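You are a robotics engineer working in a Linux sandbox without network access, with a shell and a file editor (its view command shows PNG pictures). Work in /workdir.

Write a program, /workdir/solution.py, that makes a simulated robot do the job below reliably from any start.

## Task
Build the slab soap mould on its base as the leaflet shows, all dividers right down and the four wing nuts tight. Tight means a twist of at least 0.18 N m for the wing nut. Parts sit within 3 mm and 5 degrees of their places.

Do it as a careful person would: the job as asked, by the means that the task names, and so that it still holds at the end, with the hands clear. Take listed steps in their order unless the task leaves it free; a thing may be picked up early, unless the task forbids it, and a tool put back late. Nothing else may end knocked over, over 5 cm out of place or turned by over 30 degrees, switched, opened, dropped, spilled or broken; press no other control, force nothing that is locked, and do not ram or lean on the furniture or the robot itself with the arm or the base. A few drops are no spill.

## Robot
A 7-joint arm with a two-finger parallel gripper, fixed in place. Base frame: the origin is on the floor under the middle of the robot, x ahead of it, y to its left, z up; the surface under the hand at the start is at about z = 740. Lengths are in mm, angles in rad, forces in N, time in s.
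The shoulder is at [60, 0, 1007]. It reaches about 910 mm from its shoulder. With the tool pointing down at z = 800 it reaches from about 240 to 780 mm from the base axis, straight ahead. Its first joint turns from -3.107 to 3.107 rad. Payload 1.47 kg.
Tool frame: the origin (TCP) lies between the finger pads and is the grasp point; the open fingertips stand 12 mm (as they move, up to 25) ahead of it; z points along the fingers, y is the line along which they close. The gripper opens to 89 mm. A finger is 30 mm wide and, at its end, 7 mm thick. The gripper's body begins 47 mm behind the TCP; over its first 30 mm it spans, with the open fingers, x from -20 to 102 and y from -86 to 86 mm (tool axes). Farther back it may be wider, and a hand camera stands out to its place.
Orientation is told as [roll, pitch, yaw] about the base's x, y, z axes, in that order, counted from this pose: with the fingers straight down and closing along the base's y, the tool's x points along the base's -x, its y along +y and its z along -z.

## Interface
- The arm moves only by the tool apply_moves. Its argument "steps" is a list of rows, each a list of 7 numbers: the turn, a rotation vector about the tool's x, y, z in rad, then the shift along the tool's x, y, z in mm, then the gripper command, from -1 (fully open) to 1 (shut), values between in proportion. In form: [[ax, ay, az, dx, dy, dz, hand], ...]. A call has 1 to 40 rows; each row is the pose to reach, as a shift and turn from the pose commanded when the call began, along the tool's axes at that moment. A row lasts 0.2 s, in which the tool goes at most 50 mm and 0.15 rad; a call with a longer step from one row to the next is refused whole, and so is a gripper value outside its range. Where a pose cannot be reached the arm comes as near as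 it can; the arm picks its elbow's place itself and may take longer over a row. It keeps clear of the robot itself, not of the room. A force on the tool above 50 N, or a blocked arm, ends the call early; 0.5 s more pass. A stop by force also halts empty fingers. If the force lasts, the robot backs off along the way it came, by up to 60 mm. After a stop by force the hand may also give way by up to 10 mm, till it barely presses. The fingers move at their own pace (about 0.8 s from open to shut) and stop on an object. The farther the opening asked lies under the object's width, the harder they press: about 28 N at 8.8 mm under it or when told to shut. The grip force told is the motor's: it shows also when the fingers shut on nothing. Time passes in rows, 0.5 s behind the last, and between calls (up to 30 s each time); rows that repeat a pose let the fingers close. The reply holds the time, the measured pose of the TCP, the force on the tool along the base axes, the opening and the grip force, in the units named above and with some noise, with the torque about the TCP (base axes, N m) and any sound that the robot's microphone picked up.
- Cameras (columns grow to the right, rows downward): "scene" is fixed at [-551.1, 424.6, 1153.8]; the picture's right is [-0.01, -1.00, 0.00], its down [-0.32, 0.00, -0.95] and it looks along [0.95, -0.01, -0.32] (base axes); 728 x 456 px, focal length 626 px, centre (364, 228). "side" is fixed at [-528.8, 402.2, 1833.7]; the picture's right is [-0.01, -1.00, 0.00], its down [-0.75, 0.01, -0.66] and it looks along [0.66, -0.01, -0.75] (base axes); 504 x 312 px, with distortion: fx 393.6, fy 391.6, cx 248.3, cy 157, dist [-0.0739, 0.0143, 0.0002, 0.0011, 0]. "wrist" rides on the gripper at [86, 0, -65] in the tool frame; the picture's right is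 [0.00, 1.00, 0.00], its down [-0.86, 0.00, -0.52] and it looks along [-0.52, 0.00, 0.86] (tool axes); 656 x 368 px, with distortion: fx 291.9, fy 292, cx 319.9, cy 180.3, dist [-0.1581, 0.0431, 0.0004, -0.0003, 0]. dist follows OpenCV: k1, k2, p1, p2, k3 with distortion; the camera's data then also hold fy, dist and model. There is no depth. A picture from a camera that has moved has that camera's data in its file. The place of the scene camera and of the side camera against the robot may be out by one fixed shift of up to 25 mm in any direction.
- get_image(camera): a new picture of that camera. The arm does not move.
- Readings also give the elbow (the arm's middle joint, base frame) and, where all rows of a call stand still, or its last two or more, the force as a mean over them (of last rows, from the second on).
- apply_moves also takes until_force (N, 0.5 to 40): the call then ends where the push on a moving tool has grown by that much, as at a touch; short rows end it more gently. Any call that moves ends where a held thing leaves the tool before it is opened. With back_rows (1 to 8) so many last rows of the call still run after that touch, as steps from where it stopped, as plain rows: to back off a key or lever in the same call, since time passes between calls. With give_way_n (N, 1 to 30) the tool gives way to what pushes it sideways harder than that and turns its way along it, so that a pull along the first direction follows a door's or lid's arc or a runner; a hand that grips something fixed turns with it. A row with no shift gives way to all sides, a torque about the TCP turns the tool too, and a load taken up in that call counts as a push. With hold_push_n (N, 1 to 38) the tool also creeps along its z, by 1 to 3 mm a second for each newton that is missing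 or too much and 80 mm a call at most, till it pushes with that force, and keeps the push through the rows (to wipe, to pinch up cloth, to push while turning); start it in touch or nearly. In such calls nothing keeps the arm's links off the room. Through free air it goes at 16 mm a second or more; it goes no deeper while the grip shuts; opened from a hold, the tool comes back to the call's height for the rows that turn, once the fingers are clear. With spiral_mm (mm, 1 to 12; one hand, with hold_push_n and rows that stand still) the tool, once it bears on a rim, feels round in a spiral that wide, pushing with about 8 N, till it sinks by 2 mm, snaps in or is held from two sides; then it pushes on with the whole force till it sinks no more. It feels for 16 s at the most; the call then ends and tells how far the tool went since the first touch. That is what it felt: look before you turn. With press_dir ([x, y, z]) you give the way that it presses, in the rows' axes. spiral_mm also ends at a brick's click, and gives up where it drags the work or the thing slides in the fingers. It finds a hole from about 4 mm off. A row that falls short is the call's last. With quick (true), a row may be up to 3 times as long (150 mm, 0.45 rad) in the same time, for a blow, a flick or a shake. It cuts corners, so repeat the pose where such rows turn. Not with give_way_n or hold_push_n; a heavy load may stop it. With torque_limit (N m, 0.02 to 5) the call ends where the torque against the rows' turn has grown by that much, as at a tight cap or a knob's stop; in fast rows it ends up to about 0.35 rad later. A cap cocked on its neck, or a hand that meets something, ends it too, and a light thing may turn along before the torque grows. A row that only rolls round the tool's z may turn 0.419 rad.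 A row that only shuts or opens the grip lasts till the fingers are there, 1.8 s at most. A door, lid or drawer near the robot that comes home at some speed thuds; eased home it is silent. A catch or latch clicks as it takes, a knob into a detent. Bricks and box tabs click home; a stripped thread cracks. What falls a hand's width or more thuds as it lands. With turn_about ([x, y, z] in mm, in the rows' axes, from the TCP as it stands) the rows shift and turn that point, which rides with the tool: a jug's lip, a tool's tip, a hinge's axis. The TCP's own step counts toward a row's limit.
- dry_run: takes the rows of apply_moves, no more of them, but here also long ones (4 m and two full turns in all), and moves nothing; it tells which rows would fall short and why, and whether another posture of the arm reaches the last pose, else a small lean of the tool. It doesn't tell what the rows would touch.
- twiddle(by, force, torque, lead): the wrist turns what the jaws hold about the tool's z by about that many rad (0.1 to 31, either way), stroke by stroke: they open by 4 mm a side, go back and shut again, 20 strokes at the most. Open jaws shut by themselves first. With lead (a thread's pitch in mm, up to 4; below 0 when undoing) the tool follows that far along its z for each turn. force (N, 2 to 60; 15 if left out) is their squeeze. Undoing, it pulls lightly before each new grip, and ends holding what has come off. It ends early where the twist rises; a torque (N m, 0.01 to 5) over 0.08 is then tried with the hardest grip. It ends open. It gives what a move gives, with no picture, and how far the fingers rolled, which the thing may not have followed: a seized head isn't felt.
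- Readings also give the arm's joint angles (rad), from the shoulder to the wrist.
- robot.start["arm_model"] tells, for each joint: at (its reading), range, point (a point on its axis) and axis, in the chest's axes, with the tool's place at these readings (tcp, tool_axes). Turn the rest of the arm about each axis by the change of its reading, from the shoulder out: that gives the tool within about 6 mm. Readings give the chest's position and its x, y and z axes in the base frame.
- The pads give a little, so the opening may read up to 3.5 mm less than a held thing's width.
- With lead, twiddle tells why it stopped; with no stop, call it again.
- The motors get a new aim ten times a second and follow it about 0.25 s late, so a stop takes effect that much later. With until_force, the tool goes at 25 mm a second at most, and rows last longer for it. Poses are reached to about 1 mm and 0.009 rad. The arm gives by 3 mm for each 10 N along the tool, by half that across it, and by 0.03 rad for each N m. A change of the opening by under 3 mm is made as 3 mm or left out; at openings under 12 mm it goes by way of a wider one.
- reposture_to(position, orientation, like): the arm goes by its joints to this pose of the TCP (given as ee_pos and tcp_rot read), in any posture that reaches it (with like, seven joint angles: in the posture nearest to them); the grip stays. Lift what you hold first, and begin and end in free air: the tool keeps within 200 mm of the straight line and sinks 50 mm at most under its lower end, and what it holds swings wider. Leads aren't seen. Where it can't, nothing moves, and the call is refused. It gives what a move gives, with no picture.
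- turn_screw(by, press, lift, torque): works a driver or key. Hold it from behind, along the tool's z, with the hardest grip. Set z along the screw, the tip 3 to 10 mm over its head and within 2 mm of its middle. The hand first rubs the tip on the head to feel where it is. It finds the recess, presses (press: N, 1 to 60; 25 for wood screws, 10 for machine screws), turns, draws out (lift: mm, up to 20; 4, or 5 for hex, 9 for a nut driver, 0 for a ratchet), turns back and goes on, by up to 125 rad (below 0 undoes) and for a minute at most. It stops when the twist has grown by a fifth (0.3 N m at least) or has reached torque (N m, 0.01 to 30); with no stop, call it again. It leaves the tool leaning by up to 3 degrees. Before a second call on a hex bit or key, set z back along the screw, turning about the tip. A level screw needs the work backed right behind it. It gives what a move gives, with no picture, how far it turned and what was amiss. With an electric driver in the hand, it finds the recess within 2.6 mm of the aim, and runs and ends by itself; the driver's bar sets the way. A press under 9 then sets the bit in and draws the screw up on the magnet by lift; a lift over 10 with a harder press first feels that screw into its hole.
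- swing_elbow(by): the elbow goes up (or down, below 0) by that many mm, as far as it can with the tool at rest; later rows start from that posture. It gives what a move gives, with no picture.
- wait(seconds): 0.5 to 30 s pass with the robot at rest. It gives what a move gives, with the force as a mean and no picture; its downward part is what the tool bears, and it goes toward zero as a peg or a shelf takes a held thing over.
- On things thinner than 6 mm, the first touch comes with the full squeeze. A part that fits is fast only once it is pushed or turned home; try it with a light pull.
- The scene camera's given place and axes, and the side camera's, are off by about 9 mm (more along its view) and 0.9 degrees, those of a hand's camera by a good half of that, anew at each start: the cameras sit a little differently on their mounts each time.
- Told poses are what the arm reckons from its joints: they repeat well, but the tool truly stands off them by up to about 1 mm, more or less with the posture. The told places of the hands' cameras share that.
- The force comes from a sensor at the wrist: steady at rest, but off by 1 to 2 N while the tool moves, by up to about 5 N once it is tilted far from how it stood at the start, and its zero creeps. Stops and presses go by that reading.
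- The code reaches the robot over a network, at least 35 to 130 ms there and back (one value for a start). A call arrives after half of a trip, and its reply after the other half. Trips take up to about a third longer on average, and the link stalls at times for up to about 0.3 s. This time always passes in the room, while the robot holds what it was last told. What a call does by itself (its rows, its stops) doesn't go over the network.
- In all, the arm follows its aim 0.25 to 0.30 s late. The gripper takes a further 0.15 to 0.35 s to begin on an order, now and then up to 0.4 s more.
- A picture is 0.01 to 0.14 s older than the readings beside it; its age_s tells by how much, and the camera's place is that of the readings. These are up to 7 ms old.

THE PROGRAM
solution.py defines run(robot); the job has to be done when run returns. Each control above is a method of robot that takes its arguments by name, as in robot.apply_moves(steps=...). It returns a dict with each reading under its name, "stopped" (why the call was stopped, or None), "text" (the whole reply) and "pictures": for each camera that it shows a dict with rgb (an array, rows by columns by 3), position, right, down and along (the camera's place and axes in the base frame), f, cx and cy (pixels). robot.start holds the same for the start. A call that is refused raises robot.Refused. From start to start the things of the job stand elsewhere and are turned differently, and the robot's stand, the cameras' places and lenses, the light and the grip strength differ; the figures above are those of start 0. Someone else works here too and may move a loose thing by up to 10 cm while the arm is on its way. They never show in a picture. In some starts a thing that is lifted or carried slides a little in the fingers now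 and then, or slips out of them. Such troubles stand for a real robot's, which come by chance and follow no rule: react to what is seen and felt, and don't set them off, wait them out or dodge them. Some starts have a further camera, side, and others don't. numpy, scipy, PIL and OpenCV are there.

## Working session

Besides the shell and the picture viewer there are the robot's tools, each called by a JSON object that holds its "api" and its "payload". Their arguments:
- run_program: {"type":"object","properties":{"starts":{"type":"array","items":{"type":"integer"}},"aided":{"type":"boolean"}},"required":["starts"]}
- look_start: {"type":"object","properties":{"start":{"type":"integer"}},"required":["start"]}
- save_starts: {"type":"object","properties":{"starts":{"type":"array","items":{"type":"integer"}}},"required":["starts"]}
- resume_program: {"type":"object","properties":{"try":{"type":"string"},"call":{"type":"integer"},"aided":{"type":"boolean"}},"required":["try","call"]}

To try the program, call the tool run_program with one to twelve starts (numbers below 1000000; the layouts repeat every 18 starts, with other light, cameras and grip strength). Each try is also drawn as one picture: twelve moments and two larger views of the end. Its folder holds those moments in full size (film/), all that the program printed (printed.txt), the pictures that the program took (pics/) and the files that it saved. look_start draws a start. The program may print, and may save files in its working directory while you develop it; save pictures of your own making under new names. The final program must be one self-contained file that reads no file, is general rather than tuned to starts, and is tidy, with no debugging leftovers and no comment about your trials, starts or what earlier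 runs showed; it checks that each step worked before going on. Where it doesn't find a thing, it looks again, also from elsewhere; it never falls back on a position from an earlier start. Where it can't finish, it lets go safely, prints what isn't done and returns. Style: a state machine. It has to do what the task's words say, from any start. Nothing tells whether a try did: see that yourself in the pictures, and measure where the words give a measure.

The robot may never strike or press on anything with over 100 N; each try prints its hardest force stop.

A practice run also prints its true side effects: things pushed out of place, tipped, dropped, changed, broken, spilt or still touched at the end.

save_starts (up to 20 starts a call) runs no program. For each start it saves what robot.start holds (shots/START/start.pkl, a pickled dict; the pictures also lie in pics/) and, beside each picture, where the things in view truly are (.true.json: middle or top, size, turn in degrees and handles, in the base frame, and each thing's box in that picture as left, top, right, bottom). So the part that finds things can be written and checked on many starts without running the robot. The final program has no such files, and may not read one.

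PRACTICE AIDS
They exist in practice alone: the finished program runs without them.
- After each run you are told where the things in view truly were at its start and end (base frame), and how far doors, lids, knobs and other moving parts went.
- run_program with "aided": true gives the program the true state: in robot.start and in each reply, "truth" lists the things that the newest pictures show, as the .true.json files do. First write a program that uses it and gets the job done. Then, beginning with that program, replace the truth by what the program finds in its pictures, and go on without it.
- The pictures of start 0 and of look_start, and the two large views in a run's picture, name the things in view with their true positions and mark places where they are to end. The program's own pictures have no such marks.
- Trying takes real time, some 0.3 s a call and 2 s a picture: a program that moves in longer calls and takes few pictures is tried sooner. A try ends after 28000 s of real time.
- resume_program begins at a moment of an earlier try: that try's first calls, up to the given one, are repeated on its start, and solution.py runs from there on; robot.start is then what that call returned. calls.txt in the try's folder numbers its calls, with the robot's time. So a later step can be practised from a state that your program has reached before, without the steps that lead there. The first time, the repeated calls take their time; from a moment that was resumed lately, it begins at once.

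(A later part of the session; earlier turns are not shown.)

```bash
cd /workdir && cat src/80_job.py
```

```text
# ---------------------------------------------------------------- the job

# Views of the bench: the point looked at, and the camera's distance, bearing and pitch.
SURVEY = [(-300, 230, 440, 90, 0.54), (-130, 200, 420, 0, 0.54), (-260, 260, 420, 0, 0.54),
          (-420, 240, 420, 0, 0.45), (-480, 300, 440, 90, 0.6), (-660, 220, 440, 90, 0.54),
          (-480, 240, 420, 180, 0.54), (-620, 240, 420, 180, 0.54), (-760, 220, 420, 180, 0.54),
          (-900, 220, 440, 180, 0.7)]
# Each further survey looks from other places.
SURVEY_SHIFTS = [(0, 0), (30, -70), (-40, 60), (-60, -40)]
# How much nearer the wall may be than the fixed camera shows it.
WALL_DOUBT = 140.0
# How a part may sit in the fingers: as it was taken, and after it has slid in them.
AS_TAKEN = np.array([1.5, 0.3, 0.3, 0.003, 0.002, 0.003])
AS_SLID = np.array([5.0, 0.3, 5.0, 0.003, 0.08, 0.003])
# Shifts along and across a part by which it is tried in the mouth of its seat.
TRIALS = [(0, 0), (0, 0.9), (0, -0.9), (1.3, 0), (-1.3, 0), (1.3, 0.9), (-1.3, -0.9), (1.3, -0.9),
          (-1.3, 0.9), (2.6, 0), (-2.6, 0), (0, 1.8), (0, -1.8)]
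RIGHT_DOWN = 2.5
# The fingers turn a nut as a loose fork, which lets the wings lag by a fixed angle.
FORK = 13.0
FORK_LAG = 0.29
THREAD_PITCH = 1.25
THREAD_LENGTH = 8.3
HALF_TURN = math.pi - 1e-3
RUNNING_TORQUE = 0.12
# Of this, up to 0.25 N m is the pads' friction on the stud.
FINAL_TORQUE = 0.52
MOST_SETBACKS = 7


class Job:
    """The state machine. Each state does one step and returns the state that follows."""

    def __init__(self, robot):
        self.robot, self.arm = robot, Arm(robot)
        self.scene = self.transfer = self.held = self.views = self.last_fetched = None
        self.surveys = self.setbacks = self.attempts = 0
        self.doubts = []

    def run(self):
        state = self.orient
        while state:
            state = self.step(state)

    def step(self, state):
        try:
            return state()
        except (Setback, self.robot.Refused) as trouble:
            print(f"Setback in {state.__name__}: {trouble}")
            self.setbacks += 1
            return self.recover if self.setbacks <= MOST_SETBACKS else self.give_up

    # ---- means that the states share

    def go_to(self, joints):
        """Travels to the posture, with the part that is in the hand."""
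        hand = hand_boxes(max(self.arm.width, 0))
        if self.held:
            kind, held = self.held.kind, inverse(self.transfer.hold)
            sagged = kind.solid.at(held @ pose(z=-min(SAG, kind.size[2] / 2))).grown(-10)
            hand = Boxes.joined([hand, kind.solid.at(held), sagged])
        self.arm.travel(joints, hand, self.scene.obstacles(self.held))

    def view_of(self, point, distance, bearing, pitch):
        """A picture of the point, or None if the arm can't get there."""
        tool = aimed_at(point, distance, bearing, pitch)
        joints = best_posture(tool, hand_boxes(self.arm.width), self.scene.obstacles(), 12)
        if joints is None:
            return None
        self.go_to(joints[0])
        return self.arm.picture()

    def circle(self, point, distance, pitch):
        """Pictures of the point from all round."""
        views = [self.view_of(point, distance, bearing_of(point) + turn, pitch)
                 for turn in (-2.3, -0.8, 0.8, 2.3)]
        return [view for view in views if view]

    def look_at(self, point, distance):
        """Pictures of the point from all round, and from straight above."""
        above = self.view_of(point, distance, bearing_of(point), 0.54)
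        return self.circle(point, distance, 0.1) + ([above] if above else [])

    def tour(self, stations):
        bench = self.scene.bench @ pose(*SURVEY_SHIFTS[self.surveys % len(SURVEY_SHIFTS)])
        views = [self.view_of(place(bench, [x, y, 0]), distance,
                              heading(bench) + math.radians(bearing), pitch)
                 for x, y, distance, bearing, pitch in stations]
        return [view for view in views if view]

    def is_holding(self):
        return self.arm.width > 1.5 and "left the tool" not in (self.arm.stopped or "")

    def check_held(self):
        if not self.is_holding():
            raise Setback(f"the {self.held.kind.name} has left the fingers")

    def let_go(self):
        self.held = None
        self.arm.set_opening(max(self.transfer.grip.width, self.arm.width) + PLAY)
        self.arm.glide(drawn_back(self.arm.aim, LIFT), step=15)

    def note_built(self):
        scene, transfer, part = self.scene, self.transfer, self.transfer.part
        part.frame = scene.target(part.kind, transfer.seat) @ transfer.flip
        part.seat = transfer.seat @ transfer.flip
        scene.loose.remove(part)
        scene.built.append(part)
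        self.setbacks = 0

    # ---- finding things

    def orient(self):
        """Finds the bench: roughly from afar, then the wall by it from well to its left."""
        arm = self.arm
        fixed = [View(self.robot.get_image(camera="scene")["pictures"]["scene"], Lens())]
        balance_on_brightest(fixed)
        bench = find_bench(fixed) @ pose(-WALL_DOUBT)
        shoulder, hand = place(inverse(bench), [SHOULDER, arm.tool[:3, 3]])[:, 0]
        bench = bench @ pose(max(0, shoulder + 250, hand + 50))
        self.scene = Scene(bench)
        views = []
        for station in SURVEY:
            views += self.tour([station])
            if 0 < len(views) < 3:
                balance_on_brightest(views)
                wall = place(inverse(bench), find_bench(views)[:3, 3])[0]
                self.scene = Scene(bench @ pose(wall))
        balance_on_brightest(views)
        self.scene.bench = find_bench(views)
        self.surveys += 1
        self.scene.update(views)
        self.views = views
        return self.calibrate

    def calibrate(self):
        """Learns closely how the camera sits, from near views with the hand turned all round."""
        scene = self.scene
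        near = self.circle(place(scene.base.frame, [0, 0, PLATE + 15]), 167, 0.0)
        parts = [part for part in scene.parts if part.kind is not NUT]
        calibrate(parts, self.views + near, (4, 2, 1.2, 1.2))
        return self.choose

    def survey(self):
        """Looks the whole bench over again, and from nearer where a part was last fetched."""
        self.arm.set_opening(WIDEST)
        views = [] if self.last_fetched is None else self.look_at(self.last_fetched, 320)
        views += self.tour(SURVEY)
        self.surveys += 1
        self.scene.update(views)
        return self.choose

    def choose(self):
        scene = self.scene
        kind = scene.due()
        if kind is None:
            return self.finish
        parts = [part for part in scene.loose if part.kind is kind]
        parts.sort(key=lambda part: -part.middle[2] * part.has_fallen)
        if not parts:
            raise Setback(f"no {kind.name} is to be seen")
        self.transfer = plan_transfer(scene, parts) or plan_slide(scene, parts)
        if self.transfer is None:
            raise Setback(f"there is no way to bring a {kind.name} to its place")
        part = self.transfer.part
        if not part.needs_sight:
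            return self.approach
        return self.sight_nut if part.kind is NUT else self.sight_fallen

    def sight_fallen(self):
        """Looks at a fallen part from close by, which tells how it rests."""
        part = self.transfer.part
        self.arm.set_opening(WIDEST)
        views = self.look_at(part.middle, 260)
        if len(views) < 2 or settle(part, views, solids(self.scene.parts, part)) < 0.55:
            raise Setback(f"the {part.kind.name} is not where it was")
        part.needs_sight = False
        return self.choose

    def sight_nut(self):
        """Looks at a nut from close above, which tells how it lies."""
        nut = self.transfer.part
        middle = nut.middle
        self.arm.set_opening(NUT_SPAN + PLAY)
        for distance, pitch, turn in itertools.product((165, 240), (0.54, 0.8),
                                                       (0, -0.8, 0.8, -1.6, 1.6, -2.4, 2.4)):
            view = self.view_of(middle, distance, bearing_of(middle) + turn, pitch)
            if view:
                seen, overlap = fit_nut(view, middle, self.scene.bench)
                if overlap < 0.62:
                    break
                nut.frame, nut.needs_sight = seen.frame, False
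                return self.choose
        raise Setback("the wing nut is not where it was")

    # ---- fetching a part

    def approach(self):
        arm, scene, transfer, part = self.arm, self.scene, self.transfer, self.transfer.part
        arm.set_opening(transfer.grip.width + PLAY)
        self.go_to(transfer.over_part)
        view, before, others = arm.picture(), part.frame, solids(scene.parts, part)
        self.last_fetched = part.middle
        if part.seat is not None:
            is_there = scene.refit_mould([view], NOTHING, on_table(1.5, 0.008))
            transfer.goal = transfer.goal @ inverse(before) @ part.frame
        elif part.kind is NUT:
            is_there = Patch(view, part.frame[:3, 3], scene.bench).overlap(part) > 0.4
        elif part.has_fallen:
            is_there = fit([part], [view], others, CLOSELY_PLACED / 3, Creases) > 0.35
        else:
            is_there = fit([part], [view], others, on_table(2, 0.015)) > 0.45
        if not is_there:
            raise Setback(f"the {part.kind.name} is not where it was")
        return self.grasp

    def grasp(self):
        arm, transfer, part, grip = self.arm, self.transfer, self.transfer.part, self.transfer.grip
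        tool = part.frame @ grip.tool
        arm.glide(drawn_back(tool, 38))
        arm.glide(tool, step=5, until_force=5)
        if np.linalg.norm(arm.tool[:3, 3] - tool[:3, 3]) > 3 and arm.tool[2, 3] > tool[2, 3] + 2:
            part.spurned.append(grip)
            raise Setback(f"the fingers met something by the {part.kind.name}")
        if part.kind is not NUT and not part.has_fallen:
            view = arm.picture()
            if share_of_top(part, [view], [bench_colour(view)]) > 0.1:
                raise Setback(f"the {part.kind.name} is not between the fingers as it should be")
        if grip.feels and not arm.stopped:
            arm.glide(drawn_back(arm.aim, -7), step=1, until_force=2)
        arm.set_opening(0)
        any_hold_does = part.kind is NUT and transfer.seat is None
        if not (self.is_holding() and (any_hold_does or abs(arm.width - grip.width) < 2.5)):
            part.spurned.append(grip)
            raise Setback(f"the fingers missed the {part.kind.name}")
        if part.seat is not None:
            return self.slide
        self.held, self.attempts = part, 0
        transfer.hold = grip.pinched(inverse(part.frame) @ arm.tool)
        arm.glide(drawn_back(arm.aim, LIFT), step=12)
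        self.check_held()
        return self.carry

    def slide(self):
        """Slides the mould along the bench by its near side board."""
        arm, scene, transfer = self.arm, self.scene, self.transfer
        start = arm.tool
        shift = pose(*(transfer.goal - transfer.part.frame)[:3, 3])
        arm.glide(shift @ arm.aim, step=5, until_force=30)
        carry_along(scene.mould, pose(*(arm.tool - start)[:2, 3]) @ scene.base.frame)
        self.let_go()
        if not scene.refit_mould([arm.picture()], NOTHING, on_table(3, 0.03)):
            raise Setback("the mould did not slide as meant")
        return self.choose

    def carry(self):
        self.go_to(self.transfer.over_goal)
        self.check_held()
        return self.set_down if self.transfer.seat is None else self.align

    def set_down(self):
        """Sets the part down on the bench, or back where it came from."""
        arm, transfer, part = self.arm, self.transfer, self.held
        tool = transfer.goal @ transfer.hold
        if arm.glide(lifted(tool, 8), step=5, until_force=4):
            arm.glide(lifted(tool, -7), step=1.5, until_force=3)
        self.check_held()
        part.frame = transfer.goal
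        self.let_go()
        if transfer.goal is transfer.origin:
            return self.survey
        if part.kind is NUT:
            return self.sight_nut
        return self.sight_fallen if part.has_fallen else self.choose

    # ---- building a part in

    def align(self):
        """Measures, in one picture, the part in the hand and the place that it goes to."""
        arm, scene, transfer, part = self.arm, self.scene, self.transfer, self.held
        view = arm.picture()
        part.frame = arm.tool @ inverse(transfer.hold)
        if part.kind is not NUT:
            self.refit_held(view)
        if not scene.refit_mould([view], part.solid, on_table(1.5, 0.008)):
            raise Setback("the mould is not where it was")
        self.attempts += 1
        return self.start_thread if part.kind is NUT else self.enter

    def refit_held(self, view):
        """Learns how the part sits in the fingers, in which it may have slid."""
        part = self.held
        slid = Part(part.kind, part.frame)
        part.is_held = slid.is_held = True
        share = fit([part], [view], NOTHING, AS_TAKEN)
        fit([slid], [view], NOTHING, AS_SLID)
        slid_share = fit([slid], [view], NOTHING, AS_SLID / [3, 1, 3, 1, 3, 1])
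        if slid_share > share + 0.2:
            part.frame, share = slid.frame, slid_share
        if share < 0.4:
            raise Setback(f"the {part.kind.name} has shifted too far in the fingers")
        part.is_held = False
        self.transfer.hold = inverse(part.frame) @ self.arm.tool

    def seated_tool(self, along=0.0, across=0.0):
        transfer = self.transfer
        target = self.scene.target(transfer.part.kind, transfer.seat)
        return target @ pose(along, across) @ transfer.flip @ transfer.hold

    def try_again(self, trouble):
        """Draws the part out to where it is measured anew."""
        height = self.seated_tool()[2, 3] + self.scene.entry(self.held.kind) + HOVER
        self.arm.rise(height - self.arm.aim[2, 3], step=6)
        self.check_held()
        if self.attempts >= 3:
            raise Setback(trouble)
        return self.align

    def feel_for_opening(self, width, push):
        """Searches in a spiral, bearing down, for the place where the part sinks."""
        down = self.arm.aim[:3, :3].T @ -UP
        self.arm.follow([self.arm.aim] * 2, hold_push_n=push, spiral_mm=width,
                        press_dir=down.tolist())

    def ease_down(self, level):
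        """Lowers the part lightly, yielding to what pushes it aside. Tells if it got there."""
        arm, unloaded = self.arm, self.arm.force
        for _ in range(5):
            if arm.rise(level - arm.aim[2, 3], step=1.5, until_force=1.8):
                return True
            aside = (arm.force - unloaded)[:2]
            if np.linalg.norm(aside) < 0.4:
                break
            arm.glide(pose(*0.6 * unit(aside), 1.5) @ arm.aim)
        return False

    def enter(self):
        """Tries the part in the mouth of its seat, here and there, until it goes in.

        If it touches well before the mouth, it has slid down in the fingers by that much.
        """
        arm, transfer, kind = self.arm, self.transfer, self.held.kind
        entry = self.scene.entry(kind)
        for trial in TRIALS:
            seated = self.seated_tool(*trial)
            arm.glide(lifted(seated, max(entry + 18, arm.aim[2, 3] - seated[2, 3])), step=5)
            if not (arm.glide(lifted(seated, entry + 12), step=3, until_force=3)
                    and arm.creep(lifted(seated, entry + 9), step=3, until_force=3)):
                transfer.hold = lifted(transfer.hold, arm.tool[2, 3] - seated[2, 3] - entry)
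                break
            if self.ease_down(seated[2, 3] + entry - 8):
                return self.insert
            self.check_held()
        return self.try_again(f"the {kind.name} does not enter its seat")

    def push_down(self, level, forces, lowest=-10):
        """Pushes down until something bears, harder if that is over the level. Tells how far."""
        arm = self.arm
        for force in forces:
            arm.rise(level + lowest - arm.aim[2, 3], step=3, until_force=force)
            if arm.tool[2, 3] < level + RIGHT_DOWN:
                break
        return arm.tool[2, 3] - level

    def insert(self):
        """Pushes the part home. If it stops early, it may have slid in the fingers."""
        kind = self.held.kind
        level, short = self.seated_tool()[2, 3], self.transfer.grip.short
        height = self.push_down(level, (7, 12), short or -10)
        self.check_held()
        if height > SAG + 5:
            return self.try_again(f"the {kind.name} does not go down")
        self.let_go()
        self.note_built()
        self.scene.refit_mould([self.arm.picture()], NOTHING, on_table(1.5, 0.008))
        return self.press if height > RIGHT_DOWN or kind in DIVIDERS else self.choose

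    def press(self):
        """Presses on the part that was built in last, which shows that it is right down."""
        arm, part = self.arm, self.scene.built[-1]
        presses = leaning_grips([(0, 0, part.kind.size[2], QUARTER, 0)], PITCHES[:3])
        for grip, over_part in Planner(self.scene, part).takings(presses):
            tool = part.frame @ grip.tool
            arm.set_opening(0)
            self.go_to(over_part)
            arm.glide(lifted(tool, 20), step=10, until_force=6)
            height = self.push_down(tool[2, 3], (6, 20))
            arm.rise(LIFT, step=15)
            if height > RIGHT_DOWN:
                self.doubts.append(f"a {part.kind.name} is {height:.0f} mm short of its seat")
            break
        return self.choose

    # ---- screwing a nut on

    def start_thread(self):
        """Lets the nut slide onto its stud, turns it into the thread and tries it with a pull."""
        arm = self.arm
        seated, entry = self.seated_tool(), self.scene.entry(NUT)
        on_stud = seated[2, 3] + entry - 4
        arm.glide(lifted(seated, entry + 4), step=5, until_force=4)
        arm.rise(-17, step=1.5, until_force=3)
        if arm.tool[2, 3] > on_stud:
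            self.feel_for_opening(4, 5)
        self.check_held()
        if arm.tool[2, 3] < on_stud and apart(arm.tool, seated) < 5.5:
            arm.roll(HALF_TURN, 0.2, hold_push_n=4)
            if not arm.rise(7, step=1.0, until_force=4):
                self.held, self.attempts = None, 0
                arm.set_opening(NUT_SPAN + PLAY)
                arm.rise(seated[2, 3] + THREAD_LENGTH - arm.aim[2, 3])
                return self.run_down
        return self.try_again("the wing nut does not go on its stud")

    def rolled(self):
        """How far the hand has turned from where it began on this nut."""
        return wrap(heading(self.seated_tool()) - heading(self.arm.tool) - 1.8) + 1.8

    def regrip(self, roll, opening):
        """Opens the fingers, turns them by the angle and closes them round the wings again."""
        arm = self.arm
        arm.set_opening(NUT_SPAN + PLAY)
        arm.roll(roll, 0.4)
        arm.set_opening(opening)

    def run_down(self):
        """Turns the nut on by half a turn, unless it comes to bear."""
        self.attempts += 1
        if self.attempts > 24:
            raise Setback("the wing nut does not come down")
        self.regrip(-HALF_TURN if self.rolled() > 2.6 else 0.0, FORK)
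        is_free = self.arm.roll(min(math.pi - self.rolled(), HALF_TURN), 0.3, THREAD_PITCH,
                                torque_limit=RUNNING_TORQUE)
        return self.run_down if is_free else self.tighten

    def tighten(self):
        arm = self.arm
        self.regrip(-FORK_LAG, 0)
        if arm.roll(1.1, 0.05, THREAD_PITCH, torque_limit=FINAL_TORQUE):
            return self.run_down
        if self.attempts * THREAD_PITCH / 2 < THREAD_LENGTH - 3:
            self.doubts.append("a wing nut jams before it is down")
        arm.set_opening(NUT_SPAN + PLAY)
        arm.rise(LIFT, step=15)
        self.note_built()
        return self.choose

    # ---- the end, and getting out of trouble

    def finish(self):
        self.withdraw()
        print("Not done: " + ", ".join(self.doubts) if self.doubts else "The mould is built.")
        return None

    def withdraw(self):
        """Opens the fingers a little and lifts them clear of the bench."""
        arm = self.arm
        self.held = None
        arm.set_opening(min(arm.width + PLAY, WIDEST))
        if arm.tool[2, 3] < TABLE + 200:
            arm.rise(TABLE + 200 - arm.tool[2, 3], step=10, until_force=15)

    def recover(self):
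        """Puts back what is still in the hand, and looks again."""
        transfer = self.transfer
        self.arm.rest(1.0)
        if self.held and self.is_holding():
            transfer.goal, transfer.over_goal = transfer.origin, transfer.over_part
            transfer.seat = None
            return self.carry
        self.withdraw()
        return self.survey if self.scene and self.scene.base else self.orient

    def give_up(self):
        """Lowers what is in the hand until it rests, lets go and tells what is left undone."""
        arm = self.arm
        try:
            if self.held and self.is_holding():
                arm.rise(TABLE - arm.tool[2, 3], step=5, until_force=4)
            self.withdraw()
        except self.robot.Refused as trouble:
            print(f"The hand could not be withdrawn: {trouble}")
        built = [part.kind for part in self.scene.built] if self.scene else []
        undone = [f"{len(seats) - built.count(kind)} x {kind.name}"
                  for kind, seats in SEATS.items() if built.count(kind) < len(seats)]
        print("Not done:", ", ".join(undone + self.doubts))
        return None


def run(robot):
    Job(robot).run()
```

```bash
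cd /workdir && cat src/57_fallen.py && cat q44.py && cat q36.py
```

```text
# ---------------------------------------------------------------- finding parts that have fallen

ROUGHLY_PLACED = np.array([2.0, 3.5, 3.5, 0.12, 0.012, 0.012])
CLOSELY_PLACED = np.array([1.0, 1.0, 1.0, 0.02, 0.008, 0.008])


class Wire:
    """Points on the edges of an oblong slab, each with its edge's way and its faces' normals.

    Notches in the slab's far and near rim are (place, width, depth); a tab has a depth below 0.
    """

    def __init__(self, size, frame, far=(), near=()):
        length, width, thick = size
        outline = []
        for side, notches in ((1, near), (-1, far)):
            rim = [(-length / 2, 0)]
            for x, wide, deep in sorted(notches):
                rim += [(x - wide / 2, 0), (x - wide / 2, deep), (x + wide / 2, deep),
                        (x + wide / 2, 0)]
            outline += [(side * x, side * (y - width / 2), 0) for x, y in rim + [(length / 2, 0)]]
        sides = np.roll(outline, -1, 0) - outline
        normals = unit(np.cross(sides, UP))
        lines = []
        for corner, side, normal, before in zip(outline, sides, normals, np.roll(normals, 1, 0)):
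            lines += [(corner, side, normal, -UP), (corner + UP * thick, side, normal, UP)]
            if np.cross(before, normal)[2] > 0:
                lines.append((corner, UP * thick, before, normal))
        rows = [(start + way * (k + 0.5) / count, unit(way), first, second)
                for start, way, first, second in lines
                for count in [int(np.linalg.norm(way) / 5.5)] for k in range(count)]
        points, *vectors = map(np.array, zip(*rows))
        self.points = place(frame, points)
        self.ways, *self.normals = (vector @ frame[:3, :3].T for vector in vectors)

    def facing(self, frames, eye):
        """For each pose, which of the points lie on a face that is turned to the eye."""
        eyes = np.einsum("...ji,...j->...i", frames[..., :3, :3], eye - frames[..., :3, 3])
        return np.maximum(*(eyes @ n.T - (self.points * n).sum(1) for n in self.normals)) > 0


ON_EDGE = pose(0, 2, 23, roll=math.pi / 2)
WIRES = {BASE: Wire((316, 212, PLATE), pose()),
         SIDE: Wire(SIDE.size, pose(), [(x, 5, 5) for x in CROSS_GROOVES]
                    + [(-END_GROOVE, 13, 5), (END_GROOVE, 13, 5)]),
         END: Wire(END.size, pose(), [(x, 5, 4) for x in LONG_GROOVES]),
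         LONG: Wire((222, 46, 4), ON_EDGE, [(x, 5, 23) for x in CROSS_GROOVES] + [(0, 26, -20)]),
         CROSS: Wire((166, 46, 4), ON_EDGE, [(0, 30, -20)], [(x, 5, 23) for x in LONG_GROOVES]),
         BAR: Wire(BAR.size, pose())}


class Creases(Edges):
    """All the edges of a part that rests in any way, whichever side of them is the brighter."""

    def _marks(self, part, view):
        wire, turn = WIRES[part.kind], part.frame[:3, :3].T
        shown = wire.facing(part.frame, view.eye)
        points, ways = place(part.frame, wire.points[shown]), wire.ways[shown] @ turn
        return points, ways, np.cross(ways, points - view.eye)

    def _strengths(self, part, view, lines):
        return np.maximum(np.linalg.norm(self._slopes(view.shades, lines), axis=2) - 0.02, 0)


class Traces:
    """The edges of a material in a view that no known thing accounts for, sorted by their way."""

    WAYS = np.arange(12) * math.pi / 12

    def __init__(self, view, material, known, blind):
        self.view = view
        across, down = (ndimage.gaussian_filter(view.shades, (0.8, 0.8, 0), order)
                        for order in ((0, 1, 0), (1, 0, 0)))
        slope = 1000 * np.sqrt(((across + 1j * down) ** 2).sum(-1))
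        edges = cv2.Canny(np.int16(slope.real), np.int16(slope.imag), 20, 45, L2gradient=True)
        for part in known:
            wire = WIRES[part.kind]
            shown = wire.facing(part.frame, view.eye)
            shown &= ~solids(known, part).hide(view.eye, place(part.frame, wire.points))
            dashes = wire.points[shown, None] + wire.ways[shown, None] * [[-4], [4]]
            dashes = view.project(place(part.frame, dashes))
            cv2.polylines(edges, np.int32(np.round(dashes[view.shows(dashes, -20).all(1)])),
                          False, 0, 3)
        edges = (edges > 0) & (ndimage.maximum_filter(view.likeness(material), 5) > 0.4)
        edges &= ~view.cover(Boxes.joined([view.hand, blind]))
        self.sets = [edges & (abs(wrap(np.angle(slope * 1j) - way, math.pi)) < 0.26)
                     for way in self.WAYS]
        gaps = np.array([cv2.distanceTransform(np.uint8(~s), cv2.DIST_L2, 3) for s in self.sets])
        bare = ndimage.binary_erosion(bench_colour(view), iterations=2)
        self.evidence = np.exp(-np.minimum(gaps, 9) ** 2 / 4) - bare

    def stretches(self):
        """The rays to both ends of each straight stretch of edge."""
        for edges, way in zip(self.sets, self.WAYS):
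            labels, _ = ndimage.label(edges, np.ones((3, 3)))
            for rows, columns in ndimage.value_indices(labels, ignore_value=0).values():
                if len(rows) > 22:
                    order = np.argsort(columns * math.cos(way) + rows * math.sin(way))
                    pixels = np.c_[columns, rows][order]
                    yield self.view.rays([pixels[1:5].mean(0), pixels[-5:-1].mean(0)])

    def at(self, points, ways):
        """The evidence for edges through the points: up to 1, and -1 on the bare bench."""
        pixels = self.view.project(points)
        right, down = np.moveaxis(self.view.project(points + ways) - pixels, -1, 0)
        way = np.int32(np.round(np.arctan2(down, right) / self.WAYS[1])) % len(self.WAYS)
        shown = self.view.shows(pixels)
        column, row = np.moveaxis(np.int32(np.round(pixels)) * shown[..., None], -1, 0)
        return self.evidence[way, row, column] * shown


def lines_in_space(traces, bench, longest, count):
    """Ends of the straight edges over the bench on which the views agree best."""
    heights = np.array([pair for pair in itertools.product(range(0, 130, 4), repeat=2)
                        if np.ptp(pair) < 60]) + TABLE
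    rated = []
    for trace in traces:
        eye = trace.view.eye
        for rays in trace.stretches():
            ends = eye + rays * ((heights - eye[2]) / np.minimum(rays[:, 2], -1e-3))[..., None]
            x, y, _ = place(inverse(bench), ends).T
            spans = ends[:, 1] - ends[:, 0]
            lengths = np.linalg.norm(spans, axis=1)
            fits = ((x > -BENCH_SPAN) & (x < 0) & (y < BENCH_DEPTH - 60)).all(0) & (y.mean(0) > 25)
            fits &= (abs(spans[:, 2]) < 0.6 * lengths) & (lengths < longest + 5)
            if fits.any():
                points = np.linspace(ends[fits, 0], ends[fits, 1], 7)
                support = sum(other.at(points, unit(spans[fits])).mean(0)
                              for other in traces if other is not trace)
                best = support.argmax()
                rated.append((support[best] * lengths[fits][best] ** 0.5, ends[fits][best]))
    lines = []
    for _, ends in sorted(rated, key=lambda pair: -pair[0]):
        if len(lines) < count and all(
                np.linalg.norm(np.cross(ends - start, unit(end - start)), axis=1).max() > 5
                for start, end in lines):
            lines.append(ends)
    return lines


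def support_for(kind, frames, traces):
    """For each pose of a part, how much of its edges the traces show."""
    wire, turns = WIRES[kind], frames[:, :3, :3].transpose(0, 2, 1)
    points, ways = wire.points[::3] @ turns + frames[:, None, :3, 3], wire.ways[::3] @ turns
    total = np.where(points[..., 2].min(1) > TABLE - 5, 0, -math.inf)
    for trace in traces:
        shown = wire.facing(frames, trace.view.eye)[:, ::3] & (total > -math.inf)[:, None]
        total += np.bincount(np.nonzero(shown)[0], trace.at(points[shown], ways[shown]),
                             len(frames))
    return total


def frame_along(kind, ends, traces):
    """(support, pose) of the likeliest part that has one of its long edges on the line."""
    way = unit(ends[1] - ends[0])
    line = pose(*ends.mean(0), math.atan2(way[1], way[0]), -math.asin(way[2]))
    length, width, height = 2 * kind.solid.halves[0]
    play = max(length - np.linalg.norm(ends[1] - ends[0]), 0) / 2 + 3
    frames = np.array([line @ pose(roll=roll) @ pose(0, y, -z) for z in (0, height)
                       for y in (-width / 2, width / 2) for roll in np.arange(0, 6.28, 0.105)])
    rough = np.max([support_for(kind, frames @ pose(x), traces) for x in (-play, 0, play)], 0)
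    frames = np.array([frame @ pose(x) for frame in frames[np.argsort(-rough)[:6]]
                       for x in np.arange(-play, play, 2.5)])
    support = support_for(kind, frames, traces)
    return support.max(), frames[support.argmax()]


def settle(part, views, others):
    """Fits a part that may rest in any way. Tells what share of its edges is borne out."""
    fit([part], views, others, ROUGHLY_PLACED, Creases)
    twins = [Part(part.kind, part.frame @ pose(yaw=turn))
             for turn in (0, math.pi)[:2 if part.kind in (SIDE, END) else 1]]
    shares = [fit([twin], views, others, CLOSELY_PLACED, Creases) for twin in twins]
    part.frame = twins[np.argmax(shares)].frame
    if part.kind not in DIVIDERS and part.frame[2, 2] < 0:
        part.frame = part.frame @ pose(z=part.kind.size[2], pitch=math.pi)
    return max(shares)


def find_fallen(kind, count, views, bench, known, blind, guesses):
    """Looks for up to so many parts of a kind that rest in any way, besides the known ones."""
    parts = []
    while len(parts) < count:
        traces = [Traces(view, kind.material, known + parts, blind) for view in views]
        supported = sorted((frame_along(kind, ends, traces)
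                            for ends in lines_in_space(traces, bench, kind.size[0], 20)),
                           key=lambda pair: -pair[0])
        tried = [Part(kind, frame, True) for frame in [f for _, f in supported[:8]] + guesses]
        others, before = solids(known + parts), len(parts)
        rated = [(settle(part, views, others), part) for part in tried]
        for share, part in sorted(rated, key=lambda pair: -pair[0]):
            if share > 0.55 and part.solid.gaps(solids(known + parts)).min() > -3:
                parts.append(part)
        if len(parts) == before:
            break
    return parts[:count]


import dv
from dv import *
from q36 import drops
def gdesc(T):
    t=T.part.frame@T.grip.tool; g=T.grip; tips=g.tool@pose(z=tip_reach(g.width)); e=T.goal@g.tool
    return f"w={g.width:.0f} tips={tips[:3,3].round()} dir={g.tool[:3,2].round(2)} tilt {np.degrees(np.arccos(-t[2,2])):.0f}->{np.degrees(np.arccos(-e[2,2])):.0f} {'feels' if g.feels else ''} {'SEAT' if T.seat is not None else 'aside '+str(place(inverse(sc.bench),T.goal[:3,3]).round())}"
def upgrade(sc):
    for p in sc.parts: p.has_fallen=False; p.needs_sight=p.kind is NUT
def build_up_to(sc,kind):
    for k in SEATS:
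        if k is kind: break
        for seat in SEATS[k]:
            p=Part(k,sc.base.frame@seat); p.seat=seat; sc.built.append(p)
        sc.loose=[p for p in sc.loose if p.kind is not k]
if __name__=='__main__':
  for s,f,job in drops():
    if s not in map(int,sys.argv[1:]): continue
    kind,spot,ch,origin=job.dropped; sc=job.scene; V=job.views; upgrade(sc)
    T=[t for t in ch if t['name']==kind.name]
    if not T or len(V)<3: continue
    moved=[p for p in sc.loose if p.kind is not NUT and any(t['name']==p.kind.name and np.linalg.norm(t['centre']-centre(p))<8 for t in ch)]
    known=[sc.base]+[p for p in sc.loose if p.kind is not NUT and p not in moved]
    c=f'fall/{s}_{kind.name[:4]}.npy'
    if not os.path.exists(c): np.save(c,[p.frame for p in find_fallen(kind,1+sum(p.kind is kind for p in moved),V,sc.bench,known,sc.leaflet,[])])
    F=[Part(kind,x,True) for x in np.load(c)]
    sc.loose=[p for p in sc.loose if not(p in moved and p.kind is kind)]+F
    build_up_to(sc,kind)
    for p in F:
        if p.solid.gaps(solids(sc.built)).min()<-2: print(s,desc(p),'in the mould');continue
        t=time.time(); tr=plan_transfer(sc,[p]); t=time.time()-t
        out='NONE'
        if tr:
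            hand=Boxes.joined([hand_boxes(tr.grip.width),kind.solid.at(inverse(tr.hold))]); r=plan_route(tr.over_part,tr.over_goal,hand,sc.obstacles(p),12); out=gdesc(tr)+f' route {r and len(r)}'
        print(s,desc(p),f'{t:.0f}s',out,flush=True)
from dv import *
def drops():
    for s in (0,1,2,3,4,5,6,7,9,10):
        for f in sorted(glob.glob(f'/workdir/runs/037_start{s}/job*_recover.pkl')):
            job,_=load_job(R(),f)
            if hasattr(job,'dropped'): yield s,f,job
if __name__=='__main__':
    ims=[]
    for s,f,job in drops():
        if job.dropped[0].name==sys.argv[1] and job.views:
            im=np.ascontiguousarray(job.views[0].rgb[...,::-1])[20:340,80:580].copy()
            cv2.putText(im,str(s),(5,25),0,0.9,(0,0,255),2); ims.append(im)
    show(ims,3)
```

```bash
cd /workdir && cat devtools.py x_a.py x_d.py x_r.py x_f.py resume.txt
```

```text
# ================= dev only
import pickle, time, os, json, sys
np.set_printoptions(precision=2, suppress=True, linewidth=190)
KINDS={'mould base':BASE,'side board':SIDE,'end board':END,'long divider':LONG,'cross divider':CROSS,'clamp bar':BAR,'wing nut':NUT}
def parts_of(T):
    return [Part(KINDS[t['name']],pose(*t['centre'][:2],t['foot_top_z'][0],np.radians(t['yaw']+90*(t['name']=='clamp bar')))) for t in T if t['name'] in KINDS]
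class Spy:
    def __init__(s,robot,verbose=True):
        s.r=robot; s.start=robot.start; s.Refused=robot.Refused; s.n=0; s.verbose=verbose; s.last=robot.start; s.t0=time.time()
    def __getattr__(s,name):
        f=getattr(s.r,name)
        def call(**k):
            s.n+=1; t=time.time()
            try: r=f(**k)
            except s.Refused as e:
                print(f'#{s.n} {name} REFUSED {e}',np.round(k.get('position',0)),np.round(k.get('like',0),2),'from',s.last['joint angles']); raise
            if 'truth' in r: s.truth=r['truth']
            if name!='get_image': s.last=r
            if s.verbose and name not in('get_image','wait','dry_run'):
                o={a:b for a,b in k.items() if a not in('steps','position','orientation','like')}
                x=[l for l in r['text'].split('\n') if not any(l.startswith(a) for a in ('time_s','ee_pos','tcp_rot','ft_force','torque','grip_','joint angles','elbow','chest','mean force'))]
                print(f"#{s.n} {name[:6]} n={len(k.get('steps',[]))} {o or ''} t={r['time_s']:.0f} ({time.time()-t:.1f}) p={r['ee_pos']} r={r['tcp_rot']} F={r['ft_force']} M={r['torque']} w={r['grip_width']} {r['grip_force']} q={np.round(r['joint angles'],2)}",' '.join(x)[:300])
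            return r
        return call
def fmt(f): return f'({f[0,3]:.2f},{f[1,3]:.2f},{f[2,3]:.2f} | {1000*spin_of(f).round(4)})'

def rel(a,b):
    d=inverse(a)@b; return f'[{d[0,3]:.2f} {d[1,3]:.2f} {d[2,3]:.2f} | '+' '.join(f'{1000*v:.0f}' for v in spin_of(d))+']'
_fit=fit; LOUD=[False]
def fit(parts,views,others,spread,*a):
    f=parts[0].frame; r=_fit(parts,views,others,spread,*a)
    if LOUD[0] and (LOUD[0]==2 or not (spread is PLAY_SPREAD)): print(f'   fit {parts[0].kind.name}x{len(parts)} {r:.2f} {rel(f,parts[0].frame)}')
    return r
_ov=Patch.overlap
def ov(s,n):
    r=_ov(s,n)
    if LOUD[0]: print(f'   nut {"ULT"[[r is rest_of(n) for r in RESTS].index(True)]} {place(n.frame,[0,0,10])[:2]} {np.degrees(heading(n.frame)):.0f} {r:.2f}')
    return r
Patch.overlap=ov
class Pk(pickle.Pickler):
    def persistent_id(s,o):
        if isinstance(o,Kind): return o.name
        if isinstance(o,Spy): return 'robot'
class Up(pickle.Unpickler):
    def persistent_load(s,i): return s.robot if i=='robot' else {k.name:k for k in KINDS.values()}[i]
    def find_class(s,m,n): return globals()[n] if n in globals() and not m.startswith('numpy') else super().find_class(m,n)
def save_job(job,state):
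    d={'job':job,'state':state.__name__,'n':job.robot.n}
    import sys,types
    m=sys.modules.setdefault(Job.__module__,types.ModuleType(Job.__module__))
    for k,v in globals().items():
        if isinstance(v,type) and v.__module__==Job.__module__: setattr(m,k,v)
    Pk(open(f'job{job.robot.n:04d}_{state.__name__}.pkl','wb')).dump(d)
def load_job(robot,f):
    u=Up(open(f,'rb')); u.robot=robot; d=u.load(); robot.n=d['n']; return d['job'],getattr(d['job'],d['state'])
def nuts(robot): 
    T=robot.r.get_image(camera='scene').get('truth',[]) ; robot.n+=1
    return [(t['centre'],t['yaw'],t['tilt']) for t in T if t['name']=='wing nut']
def keep(v,name): pickle.dump(v.__dict__|{'lens':None,'hand':None},open(name+'.pkl','wb')); cv2.imwrite(name+'.png',v.rgb[...,::-1])

def drive(job,state,until=None,save=('choose','align','recover','carry')):
    robot=job.robot
    while state:
        T=job.transfer
        print('==',robot.n,state.__name__,T.part.kind.name if T else '',f"t={robot.last['time_s']:.0f} real={time.time()-robot.t0:.0f}",flush=True)
        if state.__name__=='recover': print('TRUTH',[(t['name'],t['centre'],t['yaw'],t['tilt']) for t in robot.r.get_image(camera='scene').get('truth',[])]); robot.n+=1
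        if state.__name__ in save: save_job(job,state)
        if until and until(job,state): break
        LOUD[0]=state.__name__ not in('orient','survey'); robot.verbose=robot.loud=='all' or state.__name__ in robot.loud
        name=state.__name__; held=job.held
        if name=='align': f0=job.arm.tool@inverse(T.hold)
        state=job.step(state)
        if name=='align' and held:
            c=place(f0,[0,0,held.kind.size[2]/2]); ts=[t for t in getattr(robot,'truth',[]) if t['name']==held.kind.name]
            if ts:
                t=min(ts,key=lambda t:np.linalg.norm(t['centre']-c)); tilt=np.degrees(np.arccos(min(f0[2,2],1)))
                d=(t['centre']-c)@f0[:3,:3]
                print('   HELD',held.kind.name,'true-model',d.round(1),'tilt',t['tilt'],round(tilt,1),'SLID' if np.linalg.norm(d)>2.6 or abs(t['tilt']-tilt)>1.4 else '')
    return state
Spy.loud=()

import contextlib,traceback
@contextlib.contextmanager
def logged():
    with open('log.txt','w',buffering=1) as f, contextlib.redirect_stdout(f):
        try: yield
        except Exception: traceback.print_exc(file=f)

def forced_drop(job,rng,dist=None):
    """carries along the planned route and opens the fingers on the way"""
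    arm,T=job.arm,job.transfer; got=[]
    real=arm.travel; arm.travel=lambda goal,hand,ob: got.append(plan_route(arm.joints,goal,hand,ob,30) or plan_route(arm.joints,goal,hand,ob,12))
    job.go_to(T.over_goal); del arm.travel
    Q=[arm.joints]
    for a,b in zip([arm.joints]+got[0],got[0]):
        n=int(abs(b-a)@[25,25,25,20,10,10,8])+1; Q+=list(np.linspace(a,b,n+1)[1:])
    P=list(links(np.array(Q))[:,7])[1:]
    k=min(int(rng.uniform(0,1)**1.3*min(len(P),30)) if dist is None else int(dist*len(P)),len(P)-1,36)
    P=P[:k+3]; w=arm.width
    rows=[[*map(float,spin_of(inverse(arm.aim)@f)),*map(float,(inverse(arm.aim)@f)[:3,3]),1.0 if i<k else 1-2*(w+5)/WIDEST] for i,f in enumerate(P+P[-1:])]
    arm.read(job.robot.apply_moves(steps=rows)); arm.aim=arm.tool; arm.opening=w+5
    print('DROP',job.held.kind.name,'row',k,'of',len(Q),'at',(arm.tool@inverse(T.hold))[:3,3].round(),'from',T.origin[:3,3].round())
    arm.rest(1.5)
def truth_now(robot):
    robot.n+=1; return robot.r.get_image(camera='scene').get('truth',[])
def run(robot):
    with logged():
        robot=Spy(robot,False); robot.loud='all'; job=Job(robot)
        drive(job,job.orient,lambda j,s:j.setbacks>=4)
def run(robot):
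    with logged():
        robot=Spy(robot,False); robot.loud=(); job=Job(robot)
        drive(job,job.orient,lambda j,s:s.__name__=='choose')
        rng=np.random.default_rng(int(abs(job.scene.base.frame[0,3])*1000)); sc=job.scene; arm=job.arm
        for kind in (LONG,CROSS,(END,END,SIDE)[rng.integers(3)],BAR):
            try:
                parts=[p for p in sc.loose if p.kind is kind]
                job.transfer=T=plan_transfer(sc,parts)
                if T is None: continue
                T0=truth_now(robot)
                drive(job,job.approach,lambda j,s:s.__name__ in('carry','recover'),save=())
                if job.held and job.is_holding(): forced_drop(job,rng)
                spot=arm.tool[:3,3]*[1,1,0]+[0,0,TABLE+20]
                sc.loose.remove(T.part); job.withdraw(); arm.set_opening(WIDEST)
                views=[job.view_of(spot,330,bearing_of(spot)+t,p) for t,p in((0,.54),(-2.3,.1),(-.8,.1),(.8,.1),(2.3,.1))]
                job.views=[v for v in views if v]
                T1=truth_now(robot); key=lambda t:(t['name'],tuple(t['centre']))
                ch=[t for t in T1 if all(t['name']!=u['name'] or np.linalg.norm(np.subtract(t['centre'],u['centre']))>2 for u in T0)]
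                job.dropped=(kind,spot,ch,T.origin); save_job(job,job.recover)
                print('FELL',kind.name,len(job.views),[(t['name'],t['centre'],t['yaw'],t['tilt']) for t in ch])
            except Setback as e: print('Setback',e); job.withdraw()
        job.views=job.tour(SURVEY); job.dropped=truth_now(robot); save_job(job,job.survey)
def resumed(robot):
    import glob
    run=open('/workdir/resume.txt').read().split()
    t=robot.start['time_s']; best=None
    for r in run:
        calls={int(l.split()[0]):float(l.split()[1]) for l in open(f'/workdir/runs/{r}/calls.txt') if l[0].isdigit()}
        for f in glob.glob(f'/workdir/runs/{r}/job*.pkl'):
            d=abs(calls.get(int(os.path.basename(f)[3:7]),1e9)-t)
            if best is None or d<best[0]: best=(d,f)
    print('resume',best)
    return load_job(robot,best[1])
exec(open('/workdir/x_r.py').read())
def run(robot):
    with logged():
        robot=Spy(robot,False); robot.loud=()
        job,state=resumed(robot); arm=job.arm
        for z in (40,26):
            GRIPS[LONG]=leaning_grips([(0,0,z,0,4)])
            drive(job,job.choose,lambda j,s:s.__name__=='enter',save=())
            seated=job.seated_tool(6,0); robot.verbose=True
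            arm.glide(lifted(seated,58),step=5); arm.rest(); print(arm.force,arm.torque)
            for k in range(3): arm.rise(-2,step=1,until_force=1.2)
            for k in range(8):
                arm.rise(-1.5); 
            arm.rise(25); robot.verbose=False
            T=job.transfer; T.goal,T.over_goal,T.seat=T.origin,T.over_part,None
            drive(job,job.carry,lambda j,s:s.__name__=='survey',save=())
033_start7
```

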